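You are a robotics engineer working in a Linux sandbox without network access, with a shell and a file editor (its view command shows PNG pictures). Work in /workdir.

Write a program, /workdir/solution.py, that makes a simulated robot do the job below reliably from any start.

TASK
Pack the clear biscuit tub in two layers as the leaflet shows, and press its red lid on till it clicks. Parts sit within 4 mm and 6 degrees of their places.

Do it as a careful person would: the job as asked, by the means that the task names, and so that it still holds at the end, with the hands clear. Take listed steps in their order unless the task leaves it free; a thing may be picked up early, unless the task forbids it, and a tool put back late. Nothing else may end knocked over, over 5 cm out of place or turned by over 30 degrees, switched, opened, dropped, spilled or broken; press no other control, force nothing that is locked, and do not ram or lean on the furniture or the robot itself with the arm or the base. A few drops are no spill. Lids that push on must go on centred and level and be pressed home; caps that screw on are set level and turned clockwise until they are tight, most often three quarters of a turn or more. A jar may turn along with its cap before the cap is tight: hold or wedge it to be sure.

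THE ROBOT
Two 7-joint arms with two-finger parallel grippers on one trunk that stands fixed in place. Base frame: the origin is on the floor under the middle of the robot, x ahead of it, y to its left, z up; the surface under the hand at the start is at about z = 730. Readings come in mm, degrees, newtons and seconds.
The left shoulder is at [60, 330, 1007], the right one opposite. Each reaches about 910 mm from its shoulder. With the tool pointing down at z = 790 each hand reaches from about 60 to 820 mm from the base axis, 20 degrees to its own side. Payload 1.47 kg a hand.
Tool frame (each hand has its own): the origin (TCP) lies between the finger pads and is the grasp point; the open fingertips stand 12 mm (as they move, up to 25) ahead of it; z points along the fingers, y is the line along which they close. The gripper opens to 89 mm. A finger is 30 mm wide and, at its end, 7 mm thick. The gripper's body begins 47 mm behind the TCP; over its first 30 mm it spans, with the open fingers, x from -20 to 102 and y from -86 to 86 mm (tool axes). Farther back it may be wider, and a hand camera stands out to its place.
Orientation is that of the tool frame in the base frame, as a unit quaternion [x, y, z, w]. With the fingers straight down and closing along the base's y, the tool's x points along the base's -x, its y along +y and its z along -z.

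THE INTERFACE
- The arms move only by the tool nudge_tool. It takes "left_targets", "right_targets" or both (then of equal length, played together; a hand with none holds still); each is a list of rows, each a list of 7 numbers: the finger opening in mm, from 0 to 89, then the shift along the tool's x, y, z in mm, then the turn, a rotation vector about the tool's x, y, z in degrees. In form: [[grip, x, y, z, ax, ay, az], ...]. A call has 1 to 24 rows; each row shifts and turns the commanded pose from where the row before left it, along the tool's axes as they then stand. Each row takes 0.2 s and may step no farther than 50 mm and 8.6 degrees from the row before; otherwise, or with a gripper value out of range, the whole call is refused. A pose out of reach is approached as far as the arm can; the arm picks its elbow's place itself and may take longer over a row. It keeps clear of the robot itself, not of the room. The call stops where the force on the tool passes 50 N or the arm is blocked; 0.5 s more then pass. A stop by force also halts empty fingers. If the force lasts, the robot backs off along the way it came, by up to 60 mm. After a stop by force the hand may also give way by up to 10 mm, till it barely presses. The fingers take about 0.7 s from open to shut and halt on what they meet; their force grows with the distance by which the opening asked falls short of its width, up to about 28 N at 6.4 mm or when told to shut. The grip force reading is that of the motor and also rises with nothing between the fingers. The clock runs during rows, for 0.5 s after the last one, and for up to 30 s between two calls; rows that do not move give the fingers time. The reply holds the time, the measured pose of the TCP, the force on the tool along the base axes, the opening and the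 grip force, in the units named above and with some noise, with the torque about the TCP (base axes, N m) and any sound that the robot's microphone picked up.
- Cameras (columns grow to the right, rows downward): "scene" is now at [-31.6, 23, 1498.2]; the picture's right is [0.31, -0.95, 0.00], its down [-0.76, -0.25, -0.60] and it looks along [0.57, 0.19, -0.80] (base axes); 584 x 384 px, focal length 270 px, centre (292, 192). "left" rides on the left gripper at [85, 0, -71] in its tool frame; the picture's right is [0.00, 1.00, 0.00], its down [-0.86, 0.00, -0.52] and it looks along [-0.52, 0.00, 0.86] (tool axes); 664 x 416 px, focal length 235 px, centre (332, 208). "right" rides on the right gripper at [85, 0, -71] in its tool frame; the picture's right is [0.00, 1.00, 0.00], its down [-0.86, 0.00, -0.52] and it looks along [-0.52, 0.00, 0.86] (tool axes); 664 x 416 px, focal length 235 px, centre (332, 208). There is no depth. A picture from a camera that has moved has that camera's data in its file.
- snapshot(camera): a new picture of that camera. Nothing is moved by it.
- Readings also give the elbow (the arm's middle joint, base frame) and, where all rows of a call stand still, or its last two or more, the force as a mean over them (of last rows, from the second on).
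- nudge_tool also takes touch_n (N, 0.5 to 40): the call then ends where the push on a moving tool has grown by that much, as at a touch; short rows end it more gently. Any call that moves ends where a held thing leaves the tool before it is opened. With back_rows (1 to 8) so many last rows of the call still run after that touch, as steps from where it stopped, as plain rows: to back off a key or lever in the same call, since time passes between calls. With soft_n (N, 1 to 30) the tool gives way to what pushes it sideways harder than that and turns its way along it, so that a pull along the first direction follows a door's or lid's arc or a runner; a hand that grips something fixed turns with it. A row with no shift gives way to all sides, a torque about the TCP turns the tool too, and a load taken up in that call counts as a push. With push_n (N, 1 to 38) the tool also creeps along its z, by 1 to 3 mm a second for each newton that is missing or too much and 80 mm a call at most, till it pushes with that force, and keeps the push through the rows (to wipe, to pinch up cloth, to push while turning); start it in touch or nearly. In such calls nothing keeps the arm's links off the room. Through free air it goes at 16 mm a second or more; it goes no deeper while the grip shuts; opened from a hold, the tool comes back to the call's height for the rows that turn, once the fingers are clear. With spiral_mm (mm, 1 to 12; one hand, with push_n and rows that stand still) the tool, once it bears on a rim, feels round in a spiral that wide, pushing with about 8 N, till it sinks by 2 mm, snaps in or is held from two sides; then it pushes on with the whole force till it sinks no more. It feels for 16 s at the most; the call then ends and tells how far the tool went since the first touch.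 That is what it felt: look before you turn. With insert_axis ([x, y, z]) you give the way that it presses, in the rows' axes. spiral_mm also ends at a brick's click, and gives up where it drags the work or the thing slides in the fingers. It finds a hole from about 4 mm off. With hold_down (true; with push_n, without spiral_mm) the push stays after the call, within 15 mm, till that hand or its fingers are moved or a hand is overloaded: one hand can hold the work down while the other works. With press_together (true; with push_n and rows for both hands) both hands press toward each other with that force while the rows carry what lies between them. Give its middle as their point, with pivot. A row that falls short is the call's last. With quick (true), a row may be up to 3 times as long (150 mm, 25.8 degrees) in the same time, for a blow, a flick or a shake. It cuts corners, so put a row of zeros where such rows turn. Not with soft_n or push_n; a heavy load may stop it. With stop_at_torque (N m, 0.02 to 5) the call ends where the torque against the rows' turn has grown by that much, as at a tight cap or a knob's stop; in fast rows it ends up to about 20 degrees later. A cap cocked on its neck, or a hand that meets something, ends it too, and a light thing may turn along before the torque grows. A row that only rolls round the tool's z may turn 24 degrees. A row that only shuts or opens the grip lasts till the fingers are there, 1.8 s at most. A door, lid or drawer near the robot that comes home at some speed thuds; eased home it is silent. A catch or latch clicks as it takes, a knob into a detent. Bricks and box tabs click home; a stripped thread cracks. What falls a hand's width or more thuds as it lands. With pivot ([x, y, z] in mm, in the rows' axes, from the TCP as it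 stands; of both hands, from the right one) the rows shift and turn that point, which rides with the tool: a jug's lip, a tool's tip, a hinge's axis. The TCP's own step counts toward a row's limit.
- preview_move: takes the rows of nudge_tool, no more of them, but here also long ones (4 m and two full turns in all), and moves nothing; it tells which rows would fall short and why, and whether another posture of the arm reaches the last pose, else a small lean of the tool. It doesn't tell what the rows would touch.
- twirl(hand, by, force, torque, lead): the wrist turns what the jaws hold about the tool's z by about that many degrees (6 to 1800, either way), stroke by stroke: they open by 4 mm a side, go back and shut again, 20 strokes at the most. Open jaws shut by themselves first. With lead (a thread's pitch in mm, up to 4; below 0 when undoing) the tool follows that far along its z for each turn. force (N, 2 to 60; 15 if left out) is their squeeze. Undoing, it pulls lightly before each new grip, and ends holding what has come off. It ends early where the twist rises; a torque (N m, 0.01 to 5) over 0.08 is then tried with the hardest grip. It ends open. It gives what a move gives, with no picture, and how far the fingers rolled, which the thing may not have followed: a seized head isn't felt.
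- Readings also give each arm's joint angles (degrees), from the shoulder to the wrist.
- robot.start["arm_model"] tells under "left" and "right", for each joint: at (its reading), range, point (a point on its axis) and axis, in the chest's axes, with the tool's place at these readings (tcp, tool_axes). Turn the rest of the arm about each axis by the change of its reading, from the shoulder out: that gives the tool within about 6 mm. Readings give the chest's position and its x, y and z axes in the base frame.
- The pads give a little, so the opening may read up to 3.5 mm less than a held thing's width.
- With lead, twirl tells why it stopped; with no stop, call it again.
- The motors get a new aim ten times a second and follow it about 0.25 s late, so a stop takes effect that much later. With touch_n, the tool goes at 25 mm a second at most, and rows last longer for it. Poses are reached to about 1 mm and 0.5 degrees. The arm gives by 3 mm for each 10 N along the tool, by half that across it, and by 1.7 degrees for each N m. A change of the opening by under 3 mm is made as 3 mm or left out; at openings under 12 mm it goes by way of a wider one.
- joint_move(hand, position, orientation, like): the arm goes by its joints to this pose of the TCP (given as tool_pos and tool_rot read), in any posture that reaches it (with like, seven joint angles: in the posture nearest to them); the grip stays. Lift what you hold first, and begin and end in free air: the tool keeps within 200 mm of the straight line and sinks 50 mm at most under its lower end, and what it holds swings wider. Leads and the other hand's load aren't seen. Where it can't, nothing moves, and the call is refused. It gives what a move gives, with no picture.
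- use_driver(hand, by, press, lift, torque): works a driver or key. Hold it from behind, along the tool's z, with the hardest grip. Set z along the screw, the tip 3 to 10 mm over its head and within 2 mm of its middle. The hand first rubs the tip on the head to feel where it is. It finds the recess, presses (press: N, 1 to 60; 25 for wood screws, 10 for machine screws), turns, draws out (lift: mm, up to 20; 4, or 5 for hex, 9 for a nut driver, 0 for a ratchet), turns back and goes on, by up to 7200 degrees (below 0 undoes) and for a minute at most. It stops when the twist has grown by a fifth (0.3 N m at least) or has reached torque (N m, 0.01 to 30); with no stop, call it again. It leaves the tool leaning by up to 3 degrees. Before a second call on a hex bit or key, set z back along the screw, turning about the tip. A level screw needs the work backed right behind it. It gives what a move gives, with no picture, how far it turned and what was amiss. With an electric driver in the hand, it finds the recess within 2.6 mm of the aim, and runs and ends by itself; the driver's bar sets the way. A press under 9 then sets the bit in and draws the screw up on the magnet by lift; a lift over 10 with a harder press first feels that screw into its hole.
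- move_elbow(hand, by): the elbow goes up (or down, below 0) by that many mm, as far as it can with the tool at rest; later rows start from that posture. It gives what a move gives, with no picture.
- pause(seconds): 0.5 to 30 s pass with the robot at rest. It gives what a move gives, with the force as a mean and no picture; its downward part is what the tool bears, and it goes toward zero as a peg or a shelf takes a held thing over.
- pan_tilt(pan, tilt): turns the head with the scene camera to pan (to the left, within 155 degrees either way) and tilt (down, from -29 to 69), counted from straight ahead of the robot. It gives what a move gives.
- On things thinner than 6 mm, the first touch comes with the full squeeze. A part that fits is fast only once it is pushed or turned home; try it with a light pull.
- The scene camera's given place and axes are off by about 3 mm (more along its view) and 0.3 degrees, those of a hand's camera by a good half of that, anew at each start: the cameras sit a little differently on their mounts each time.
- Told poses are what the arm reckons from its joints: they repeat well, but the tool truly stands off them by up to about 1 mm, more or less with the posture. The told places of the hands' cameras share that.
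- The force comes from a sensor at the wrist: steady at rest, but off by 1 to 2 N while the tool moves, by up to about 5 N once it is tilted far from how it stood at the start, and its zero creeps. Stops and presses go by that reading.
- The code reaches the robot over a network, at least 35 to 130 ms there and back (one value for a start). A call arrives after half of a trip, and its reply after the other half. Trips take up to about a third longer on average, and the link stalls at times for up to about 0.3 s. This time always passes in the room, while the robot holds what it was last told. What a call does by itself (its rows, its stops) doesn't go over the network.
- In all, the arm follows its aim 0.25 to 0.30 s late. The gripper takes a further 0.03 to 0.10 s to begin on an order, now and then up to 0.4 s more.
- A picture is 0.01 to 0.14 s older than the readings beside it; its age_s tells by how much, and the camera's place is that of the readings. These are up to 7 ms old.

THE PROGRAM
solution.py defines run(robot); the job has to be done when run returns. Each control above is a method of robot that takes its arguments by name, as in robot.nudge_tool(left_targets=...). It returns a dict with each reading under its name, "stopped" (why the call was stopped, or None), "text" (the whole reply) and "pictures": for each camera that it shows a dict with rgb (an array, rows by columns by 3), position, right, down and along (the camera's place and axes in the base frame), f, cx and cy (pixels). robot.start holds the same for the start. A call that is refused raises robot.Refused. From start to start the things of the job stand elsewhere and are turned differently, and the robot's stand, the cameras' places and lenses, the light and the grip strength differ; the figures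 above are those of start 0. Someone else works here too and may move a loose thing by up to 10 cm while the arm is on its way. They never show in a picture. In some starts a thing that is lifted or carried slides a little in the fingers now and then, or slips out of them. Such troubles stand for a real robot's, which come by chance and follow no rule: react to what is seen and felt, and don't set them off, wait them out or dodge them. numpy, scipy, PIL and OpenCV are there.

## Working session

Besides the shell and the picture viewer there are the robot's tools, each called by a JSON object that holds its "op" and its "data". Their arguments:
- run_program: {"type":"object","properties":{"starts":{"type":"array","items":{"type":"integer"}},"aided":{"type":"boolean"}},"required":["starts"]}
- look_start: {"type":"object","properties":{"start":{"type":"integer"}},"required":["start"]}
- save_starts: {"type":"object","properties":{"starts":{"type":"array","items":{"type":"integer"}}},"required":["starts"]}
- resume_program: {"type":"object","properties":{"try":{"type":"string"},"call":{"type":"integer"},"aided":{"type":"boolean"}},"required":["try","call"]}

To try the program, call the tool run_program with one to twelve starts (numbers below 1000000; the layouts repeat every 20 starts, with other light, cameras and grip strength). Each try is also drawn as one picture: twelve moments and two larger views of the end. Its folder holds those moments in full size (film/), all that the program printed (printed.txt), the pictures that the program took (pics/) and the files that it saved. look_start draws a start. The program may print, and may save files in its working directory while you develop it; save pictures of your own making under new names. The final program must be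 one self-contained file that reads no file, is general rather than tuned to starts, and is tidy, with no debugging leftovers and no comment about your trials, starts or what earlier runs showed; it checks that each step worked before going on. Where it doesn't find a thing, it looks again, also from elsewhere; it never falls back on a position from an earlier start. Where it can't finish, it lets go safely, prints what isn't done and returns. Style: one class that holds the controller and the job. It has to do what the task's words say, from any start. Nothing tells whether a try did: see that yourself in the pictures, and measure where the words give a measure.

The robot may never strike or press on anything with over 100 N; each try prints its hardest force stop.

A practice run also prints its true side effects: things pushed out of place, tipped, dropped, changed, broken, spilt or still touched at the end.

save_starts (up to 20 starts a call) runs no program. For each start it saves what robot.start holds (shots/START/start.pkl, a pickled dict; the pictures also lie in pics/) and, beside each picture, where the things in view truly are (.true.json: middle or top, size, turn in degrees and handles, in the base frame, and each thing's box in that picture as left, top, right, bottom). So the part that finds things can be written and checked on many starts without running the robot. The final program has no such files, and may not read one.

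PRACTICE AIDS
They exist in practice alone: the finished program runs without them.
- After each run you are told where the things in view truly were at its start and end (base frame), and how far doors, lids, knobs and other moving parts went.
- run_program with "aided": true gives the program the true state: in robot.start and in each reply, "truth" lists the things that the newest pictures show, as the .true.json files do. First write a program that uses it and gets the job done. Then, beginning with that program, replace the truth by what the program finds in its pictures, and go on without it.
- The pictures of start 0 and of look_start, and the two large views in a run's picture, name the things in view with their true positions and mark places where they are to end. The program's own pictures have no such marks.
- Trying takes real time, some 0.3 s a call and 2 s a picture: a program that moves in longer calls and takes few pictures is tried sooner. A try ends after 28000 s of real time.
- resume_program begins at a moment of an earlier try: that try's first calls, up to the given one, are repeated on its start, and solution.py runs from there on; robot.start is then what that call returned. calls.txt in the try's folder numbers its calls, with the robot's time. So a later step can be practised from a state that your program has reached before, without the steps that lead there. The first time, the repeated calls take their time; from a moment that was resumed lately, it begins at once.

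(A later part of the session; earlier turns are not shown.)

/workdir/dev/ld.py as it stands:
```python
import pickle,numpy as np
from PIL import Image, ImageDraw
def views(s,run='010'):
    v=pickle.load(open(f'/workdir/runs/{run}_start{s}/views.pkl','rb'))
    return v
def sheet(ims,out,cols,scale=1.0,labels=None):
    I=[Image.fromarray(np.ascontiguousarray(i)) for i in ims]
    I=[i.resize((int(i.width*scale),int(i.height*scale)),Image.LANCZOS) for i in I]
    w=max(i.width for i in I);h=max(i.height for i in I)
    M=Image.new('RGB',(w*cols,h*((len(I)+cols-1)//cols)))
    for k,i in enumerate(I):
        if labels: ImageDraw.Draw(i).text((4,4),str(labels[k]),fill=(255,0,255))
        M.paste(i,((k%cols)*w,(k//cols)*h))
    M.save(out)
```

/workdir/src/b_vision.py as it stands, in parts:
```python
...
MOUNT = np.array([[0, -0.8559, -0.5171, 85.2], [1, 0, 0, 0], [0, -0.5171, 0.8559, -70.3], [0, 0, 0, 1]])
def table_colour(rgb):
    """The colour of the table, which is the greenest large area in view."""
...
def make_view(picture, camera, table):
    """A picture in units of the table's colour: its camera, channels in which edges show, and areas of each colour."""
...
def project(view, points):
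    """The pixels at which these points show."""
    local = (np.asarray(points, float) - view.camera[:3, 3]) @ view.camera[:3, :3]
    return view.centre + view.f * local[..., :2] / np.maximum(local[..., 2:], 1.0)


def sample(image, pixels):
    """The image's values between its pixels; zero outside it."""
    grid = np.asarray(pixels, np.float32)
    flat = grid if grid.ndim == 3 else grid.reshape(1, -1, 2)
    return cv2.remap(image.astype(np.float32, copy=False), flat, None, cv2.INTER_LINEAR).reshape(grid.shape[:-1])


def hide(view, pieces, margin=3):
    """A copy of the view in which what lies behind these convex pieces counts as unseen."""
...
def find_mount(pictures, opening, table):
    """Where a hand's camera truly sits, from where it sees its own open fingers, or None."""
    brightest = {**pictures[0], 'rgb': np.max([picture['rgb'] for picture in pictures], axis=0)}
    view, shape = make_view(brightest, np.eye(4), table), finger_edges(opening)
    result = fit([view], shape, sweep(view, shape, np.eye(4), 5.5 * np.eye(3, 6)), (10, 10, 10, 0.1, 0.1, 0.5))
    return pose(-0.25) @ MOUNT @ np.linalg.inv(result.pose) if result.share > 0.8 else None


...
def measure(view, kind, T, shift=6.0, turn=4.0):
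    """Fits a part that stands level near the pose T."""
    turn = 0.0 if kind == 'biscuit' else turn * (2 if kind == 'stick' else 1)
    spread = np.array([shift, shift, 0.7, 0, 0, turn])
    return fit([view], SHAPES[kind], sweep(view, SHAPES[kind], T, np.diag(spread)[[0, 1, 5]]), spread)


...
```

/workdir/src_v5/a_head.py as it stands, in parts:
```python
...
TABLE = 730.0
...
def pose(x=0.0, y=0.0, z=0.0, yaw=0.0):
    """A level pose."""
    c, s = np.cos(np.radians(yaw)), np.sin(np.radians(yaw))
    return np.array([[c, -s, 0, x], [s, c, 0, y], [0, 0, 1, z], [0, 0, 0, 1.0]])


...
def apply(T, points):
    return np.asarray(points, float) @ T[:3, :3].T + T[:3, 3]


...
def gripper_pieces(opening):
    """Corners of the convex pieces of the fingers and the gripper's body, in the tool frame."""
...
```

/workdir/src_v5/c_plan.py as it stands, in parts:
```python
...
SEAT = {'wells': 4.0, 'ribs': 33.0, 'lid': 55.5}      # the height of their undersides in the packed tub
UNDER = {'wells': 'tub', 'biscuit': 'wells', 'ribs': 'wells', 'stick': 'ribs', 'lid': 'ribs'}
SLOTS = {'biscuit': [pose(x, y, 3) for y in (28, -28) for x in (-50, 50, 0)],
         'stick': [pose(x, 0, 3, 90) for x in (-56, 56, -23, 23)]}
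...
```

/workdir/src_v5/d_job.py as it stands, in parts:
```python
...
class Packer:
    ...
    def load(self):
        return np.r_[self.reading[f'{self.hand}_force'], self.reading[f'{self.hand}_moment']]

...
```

View /tmp/vd.png

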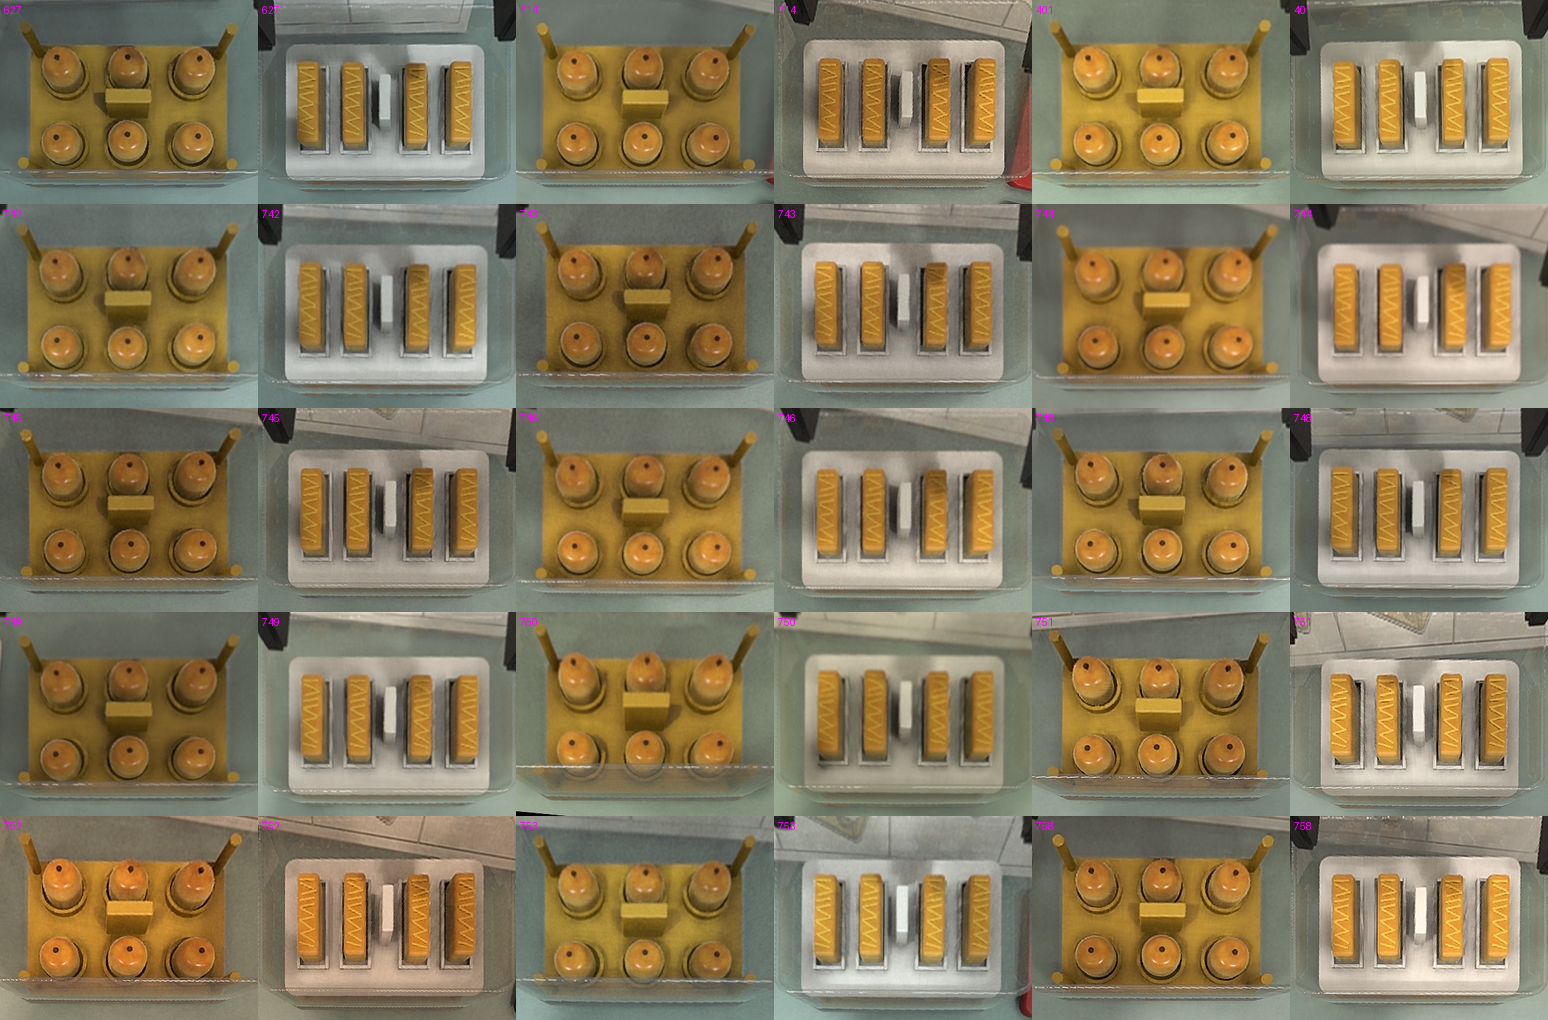

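View /workdir/runs/040_start751/film.png

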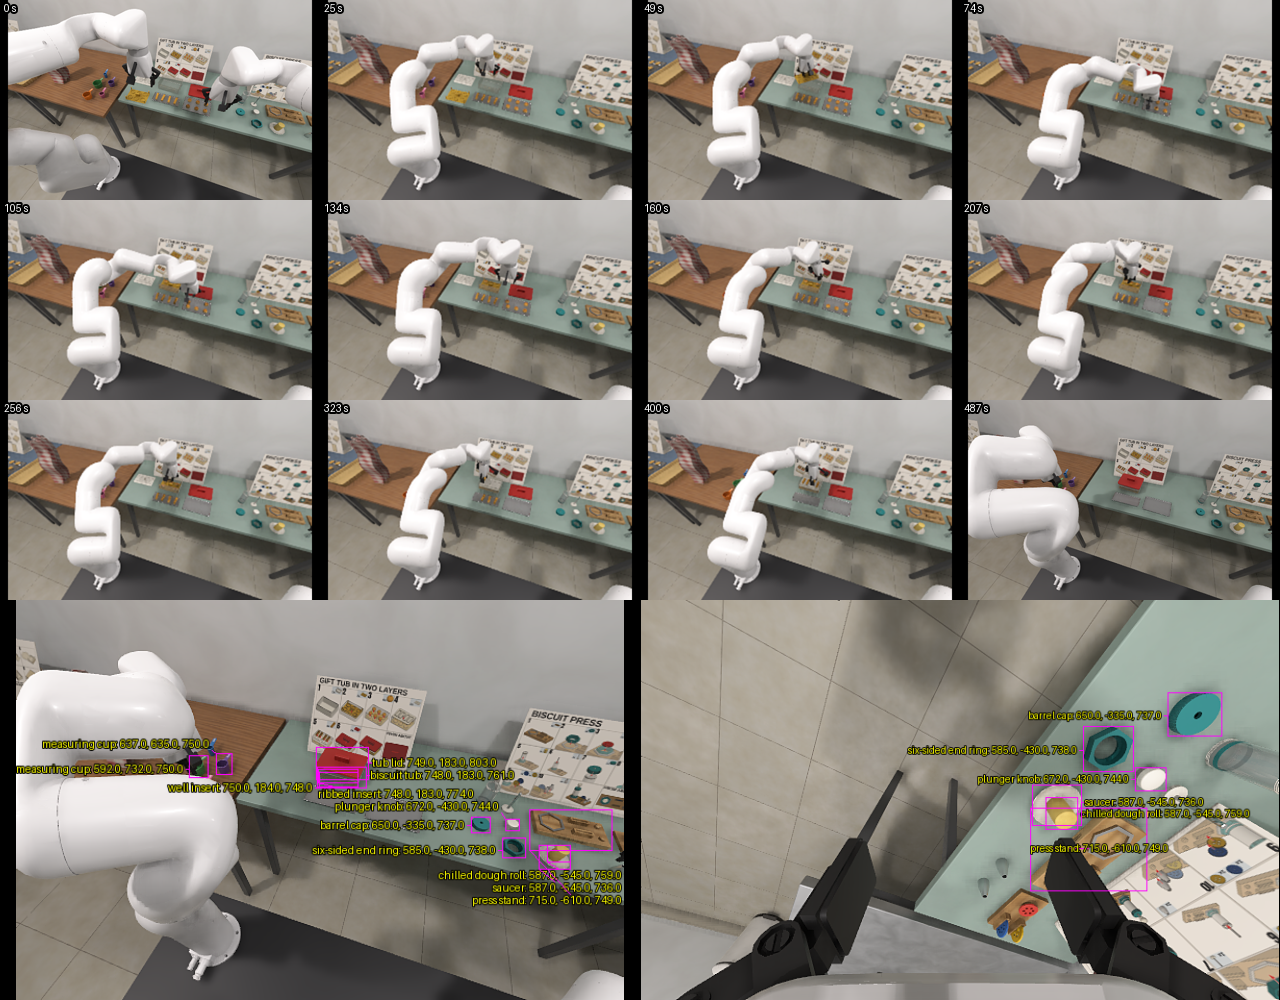

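```bash
cd /workdir && cmp solution.py dev/final_v6.py && echo same && cat dev/verify3.py && ls runs | tail -20
```

```text
same
import sys,json,glob; sys.path.insert(0,'dev')
from ld import sheet
import numpy as np, cv2
from PIL import Image
from multiprocessing import Pool
exec(''.join(open(f'/workdir/src/{n}.py').read() for n in('a_head','b_vision','c_plan','d_job')))
cv2.setNumThreads(1)
ENDS=eval(sys.argv[1])
def pic(j):
    d=json.load(open(j+'.json')); C=np.eye(4); C[:3,:3]=np.c_[d['right'],d['down'],d['along']]; C[:3,3]=d['position']
    return {**d,'rgb':np.array(Image.open(j+'.png').convert('RGB'))},C
def job(s):
    x,y,yaw=ENDS[s]; D=sorted(glob.glob(f'runs/*_start{s}'))[-1]+'/pics/'; cal={}; best={}; txt=D[5:-6]+' '; ims=[]
    for h in SIDE:
        first=[pic(j[:-5])[0] for j in sorted(glob.glob(D+f'*_{h}.json'))[:2]]; tab=table_colour(first[1]['rgb']); cal[h]=tab,find_mount(first,88.8,tab)
    for j in sorted(glob.glob(D+'*.json'))[3:]:
        p,C=pic(j[:-5]); T=C@np.linalg.inv(MOUNT); h=j[:-5].split('_')[-1]
        if not(843<T[2,3]<935 and abs(T[1,3]-y)<38 and -100<T[0,3]-x<10): continue
        v=hide(make_view(p,T@cal[h][1],cal[h][0]),[apply(T,q) for q in gripper_pieces(88.8)])
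        for kind in SLOTS:
            under=UNDER[kind]; r=measure(v,under,pose(x,y,TABLE+SEAT[under],yaw),5,2); L=r.pose; e=[]
            if r.share<0.5: continue
            for slot in SLOTS[kind]:
                if kind=='stick':
                    m=measure(v,kind,L@slot,4,3); d=between(L@slot,m.pose); e.append((np.linalg.norm(d[:2]),abs(d[5]),m.share>0.5))
                else:
                    st=np.arange(-7,7.1,.25); g=np.stack(np.meshgrid(st,st,22.0,indexing='ij'),axis=-1)[:,:,0]
                    b=cv2.GaussianBlur(sample(v.channels['bright'],project(v,apply(L@slot,g))),(0,0),4)
                    e.append((np.linalg.norm(g[np.unravel_index(b.argmin(),b.shape)][:2]),0,shows_clove(v,L@slot)))
            e=np.array(e,float)
            if kind not in best or e[:,2].sum()>best[kind][0][:,2].sum(): best[kind]=e,v,p,j,r.share
    for kind,top in(('biscuit',20),('stick',45)):
        e,v,p,j,sh=best[kind]; txt+='%s %s share %.2f seen %d max %.1f mm %.1f deg | '%(kind,j[-14:-5],sh,e[:,2].sum(),*e.max(axis=0)[:2])
        g=np.stack(np.meshgrid(np.arange(-95,95,.5),-np.arange(-75,75,.5),float(top)),axis=-1)[:,:,0]
        ims.append(cv2.remap(p['rgb'],project(v,apply(pose(x,y,TABLE,yaw),g)).astype(np.float32),None,cv2.INTER_CUBIC))
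    return txt,ims
if __name__=='__main__':
    with Pool(2) as p: R=p.map(job,list(ENDS))
    for r in R: print(r[0])
    sheet([i for r in R for i in r[1]],'/tmp/vd.png',6,0.68,[s for s in ENDS for _ in(0,1)])
038_start627
038_start628
038_start629
038_start630
038_start631
039_start214
039_start401
039_start627
040_start742
040_start743
040_start744
040_start745
040_start746
040_start748
040_start749
040_start750
040_start751
040_start752
040_start753
040_start758
```

View /workdir/runs/040_start744/pics/145_left.png

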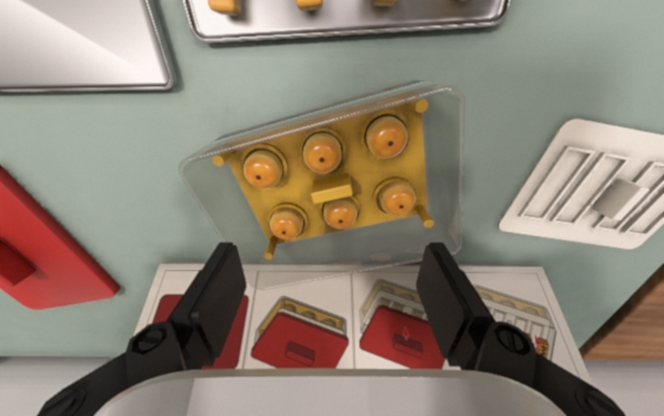

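```bash
cd /workdir && ls runs/040_start744 && sed -n 1,60p runs/040_start744/printed.txt && cat > dev/verify4.py <<'EOF'
import sys,json,glob; sys.path.insert(0,'dev')
import numpy as np, cv2
from PIL import Image
exec(''.join(open(f'/workdir/src/{n}.py').read() for n in('a_head','b_vision','c_plan','d_job')))
def pic(j):
    d=json.load(open(j+'.json')); C=np.eye(4); C[:3,:3]=np.c_[d['right'],d['down'],d['along']]; C[:3,3]=d['position']
    return {**d,'rgb':np.array(Image.open(j+'.png').convert('RGB'))},C
D='runs/040_start744/pics/'; h='left'
first=[pic(j[:-5])[0] for j in sorted(glob.glob(D+f'*_{h}.json'))[:2]]; tab=table_colour(first[1]['rgb']); M=find_mount(first,88.8,tab)
p,C=pic(D+'145_left'); T=C@np.linalg.inv(MOUNT)
v=hide(make_view(p,T@M,tab),[apply(T,q) for q in gripper_pieces(88.8)])
x,y,yaw=map(float,sys.argv[1:4])
r=measure(v,'wells' if 'wells' in SEAT else UNDER['biscuit'],pose(x,y,TABLE+SEAT[UNDER['biscuit']],yaw),5,2); L=r.pose
print('share',r.share,L[:3,3])
im=cv2.resize(p['rgb'],None,fx=4,fy=4,interpolation=cv2.INTER_CUBIC)
for slot in SLOTS['biscuit']:
    st=np.arange(-14,14.1,.25); g=np.stack(np.meshgrid(st,st,22.0,indexing='ij'),axis=-1)[:,:,0]
    s=sample(v.channels['bright'],project(v,apply(L@slot,g)))
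    dog=cv2.GaussianBlur(s,(0,0),4)-cv2.GaussianBlur(s,(0,0),12)
    dog[np.linalg.norm(g[...,:2],axis=-1)>10]=1e9
    k=np.unravel_index(dog.argmin(),dog.shape); print(g[k][:2],'%.1f mm'%np.linalg.norm(g[k][:2]))
    for q,c in((g[k],(0,0,255)),(np.array([0,0,22.]),(0,255,0))):
        u=project(v,apply(L@slot,q[None]))[0]; cv2.circle(im,tuple(int(round(a*4+1.5)) for a in u),3,c,-1)
Image.fromarray(im[350:1100,800:1800]).save('/tmp/v744.png')
EOF
grep -rn "tub" runs/040_start744/*.txt | head
```

```text
calls.txt
film
film.png
pics
printed.txt
solution.py
The tub is packed and its lid has clicked.
runs/040_start744/printed.txt:1:The tub is packed and its lid has clicked.
```

```bash
cd /workdir && cat > /tmp/ft.py <<'EOF'
import sys,json,glob; sys.path.insert(0,'dev')
import numpy as np, cv2
from PIL import Image
exec(''.join(open(f'/workdir/src/{n}.py').read() for n in('a_head','b_vision','c_plan','d_job')))
def pic(j):
    d=json.load(open(j+'.json')); C=np.eye(4); C[:3,:3]=np.c_[d['right'],d['down'],d['along']]; C[:3,3]=d['position']
    return {**d,'rgb':np.array(Image.open(j+'.png').convert('RGB'))},C
p,C=pic('runs/040_start744/pics/145_left')
# rough insert pose from the clove pixels
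P=[]
for u in [(260,178),(324,161),(387,143),(285,232),(340,220),(398,205)]:
    d=C[:3,:3]@np.array([(u[0]-p['cx'])/p['f'],(u[1]-p['cy'])/p['f'],1]); P.append(C[:3,3]+d*(760-C[2,3])/d[2])
P=np.array(P); print(P.round(1)); m=P.mean(0); a=(P[0]+P[3])-(P[2]+P[5]); print(m, np.degrees(np.arctan2(a[1],a[0])), UNDER, SEAT, TABLE)
print([s[:3,3] for s in SLOTS['biscuit']])
EOF
python3 /tmp/ft.py
```

```text
[[566.6  -6.2 760. ]
 [553.1  41.3 760. ]
 [539.9  84.5 760. ]
 [616.1   7.6 760. ]
 [603.4  53.9 760. ]
 [588.7  99.4 760. ]]
[577.98386742  46.7381824  760.        ] -73.49622485880477 {'wells': 'tub', 'biscuit': 'wells', 'ribs': 'wells', 'stick': 'ribs', 'lid': 'ribs'} {'wells': 4.0, 'ribs': 33.0, 'lid': 55.5} 730.0
[array([-50.,  28.,   3.]), array([50., 28.,  3.]), array([ 0., 28.,  3.]), array([-50., -28.,   3.]), array([ 50., -28.,   3.]), array([  0., -28.,   3.])]
```

```bash
cd /workdir && sed -i 's/,yaw),5,2); L=r.pose/,yaw),10,5); L=measure(v,UNDER["biscuit"],r.pose,4,2).pose/' dev/verify4.py && python3 dev/verify4.py 578 47 -73.5
```

```text
share 0.8127448421785202 [581.12463258  47.0901549  733.52057599]
[-2.  -1.5] 2.5 mm
[ 0.   -0.75] 0.8 mm
[-0.75  0.  ] 0.8 mm
[-0.25  0.75] 0.8 mm
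[0.5  1.25] 1.3 mm
[-0.25  0.  ] 0.2 mm
```

View /tmp/v744.png

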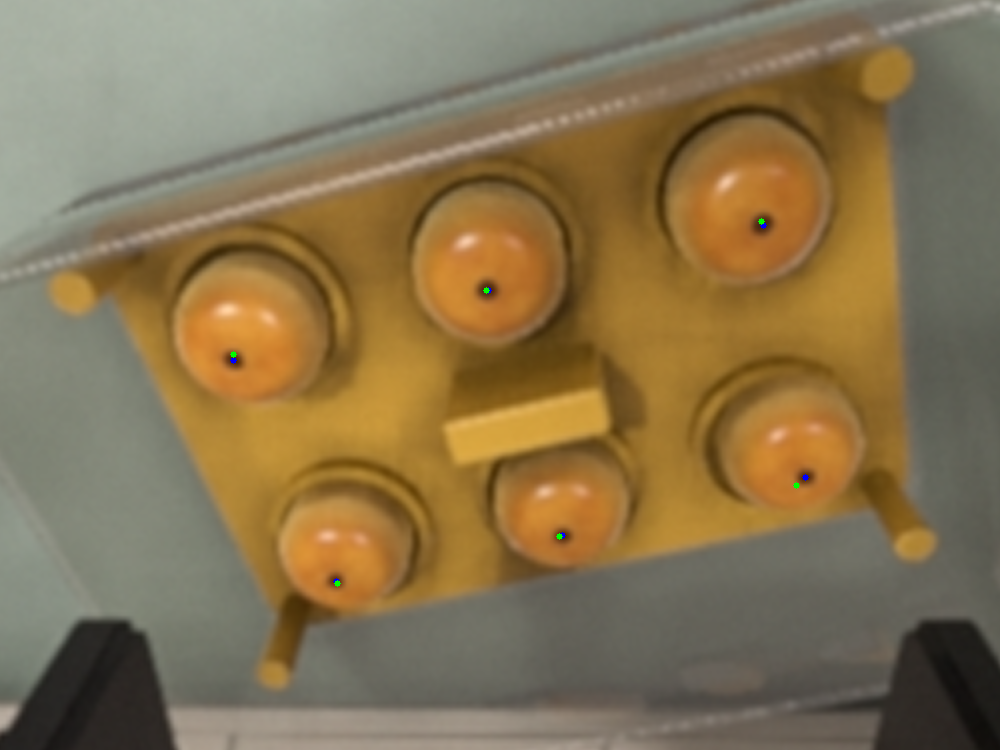

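```bash
cd /workdir && python3 -m py_compile solution.py && cmp solution.py runs/040_start744/solution.py && echo "identical to the tried program" && grep -nE "open\(|pickle|np\.load|imread|truth|\.save\(|imwrite|^import|^from|^class|^def run" solution.py; for d in runs/039_* runs/040_*; do echo "$d: $(tr '\n' '|' < $d/printed.txt)"; done
```

```text
identical to the tried program
6:from dataclasses import dataclass
7:from functools import lru_cache
8:from itertools import combinations, product
9:from types import SimpleNamespace as Record
11:import cv2
12:import numpy as np
13:from scipy.optimize import differential_evolution
14:from scipy.spatial.transform import Rotation
556:class Part:
739:class Trouble(Exception):
743:class Packer:
1423:def run(robot):
runs/039_start214: The tub is packed and its lid has clicked.|
runs/039_start401: The tub is packed and its lid has clicked.|
runs/039_start627: The tub is packed and its lid has clicked.|
runs/040_start742: The tub is packed and its lid has clicked.|
runs/040_start743: The tub is packed and its lid has clicked.|
runs/040_start744: The tub is packed and its lid has clicked.|
runs/040_start745: The tub is packed and its lid has clicked.|
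runs/040_start746: The tub is packed and its lid has clicked.|
runs/040_start748: The tub is packed and its lid has clicked.|
runs/040_start749: The tub is packed and its lid has clicked.|
runs/040_start750: The tub is packed and its lid has clicked.|
runs/040_start751: Trouble: the pineapple biscuit isn't where it was.|Trouble: the pineapple biscuit slipped out of the fingers.|Trouble: the pineapple biscuit slipped out of the fingers.|The tub is packed and its lid has clicked.|
runs/040_start752: Trouble: the ribbed insert isn't where it was.|The tub is packed and its lid has clicked.|
runs/040_start753: Trouble: the well insert isn't where it was.|The tub is packed and its lid has clicked.|
runs/040_start758: Trouble: the pineapple biscuit isn't where it was.|The tub is packed and its lid has clicked.|
```

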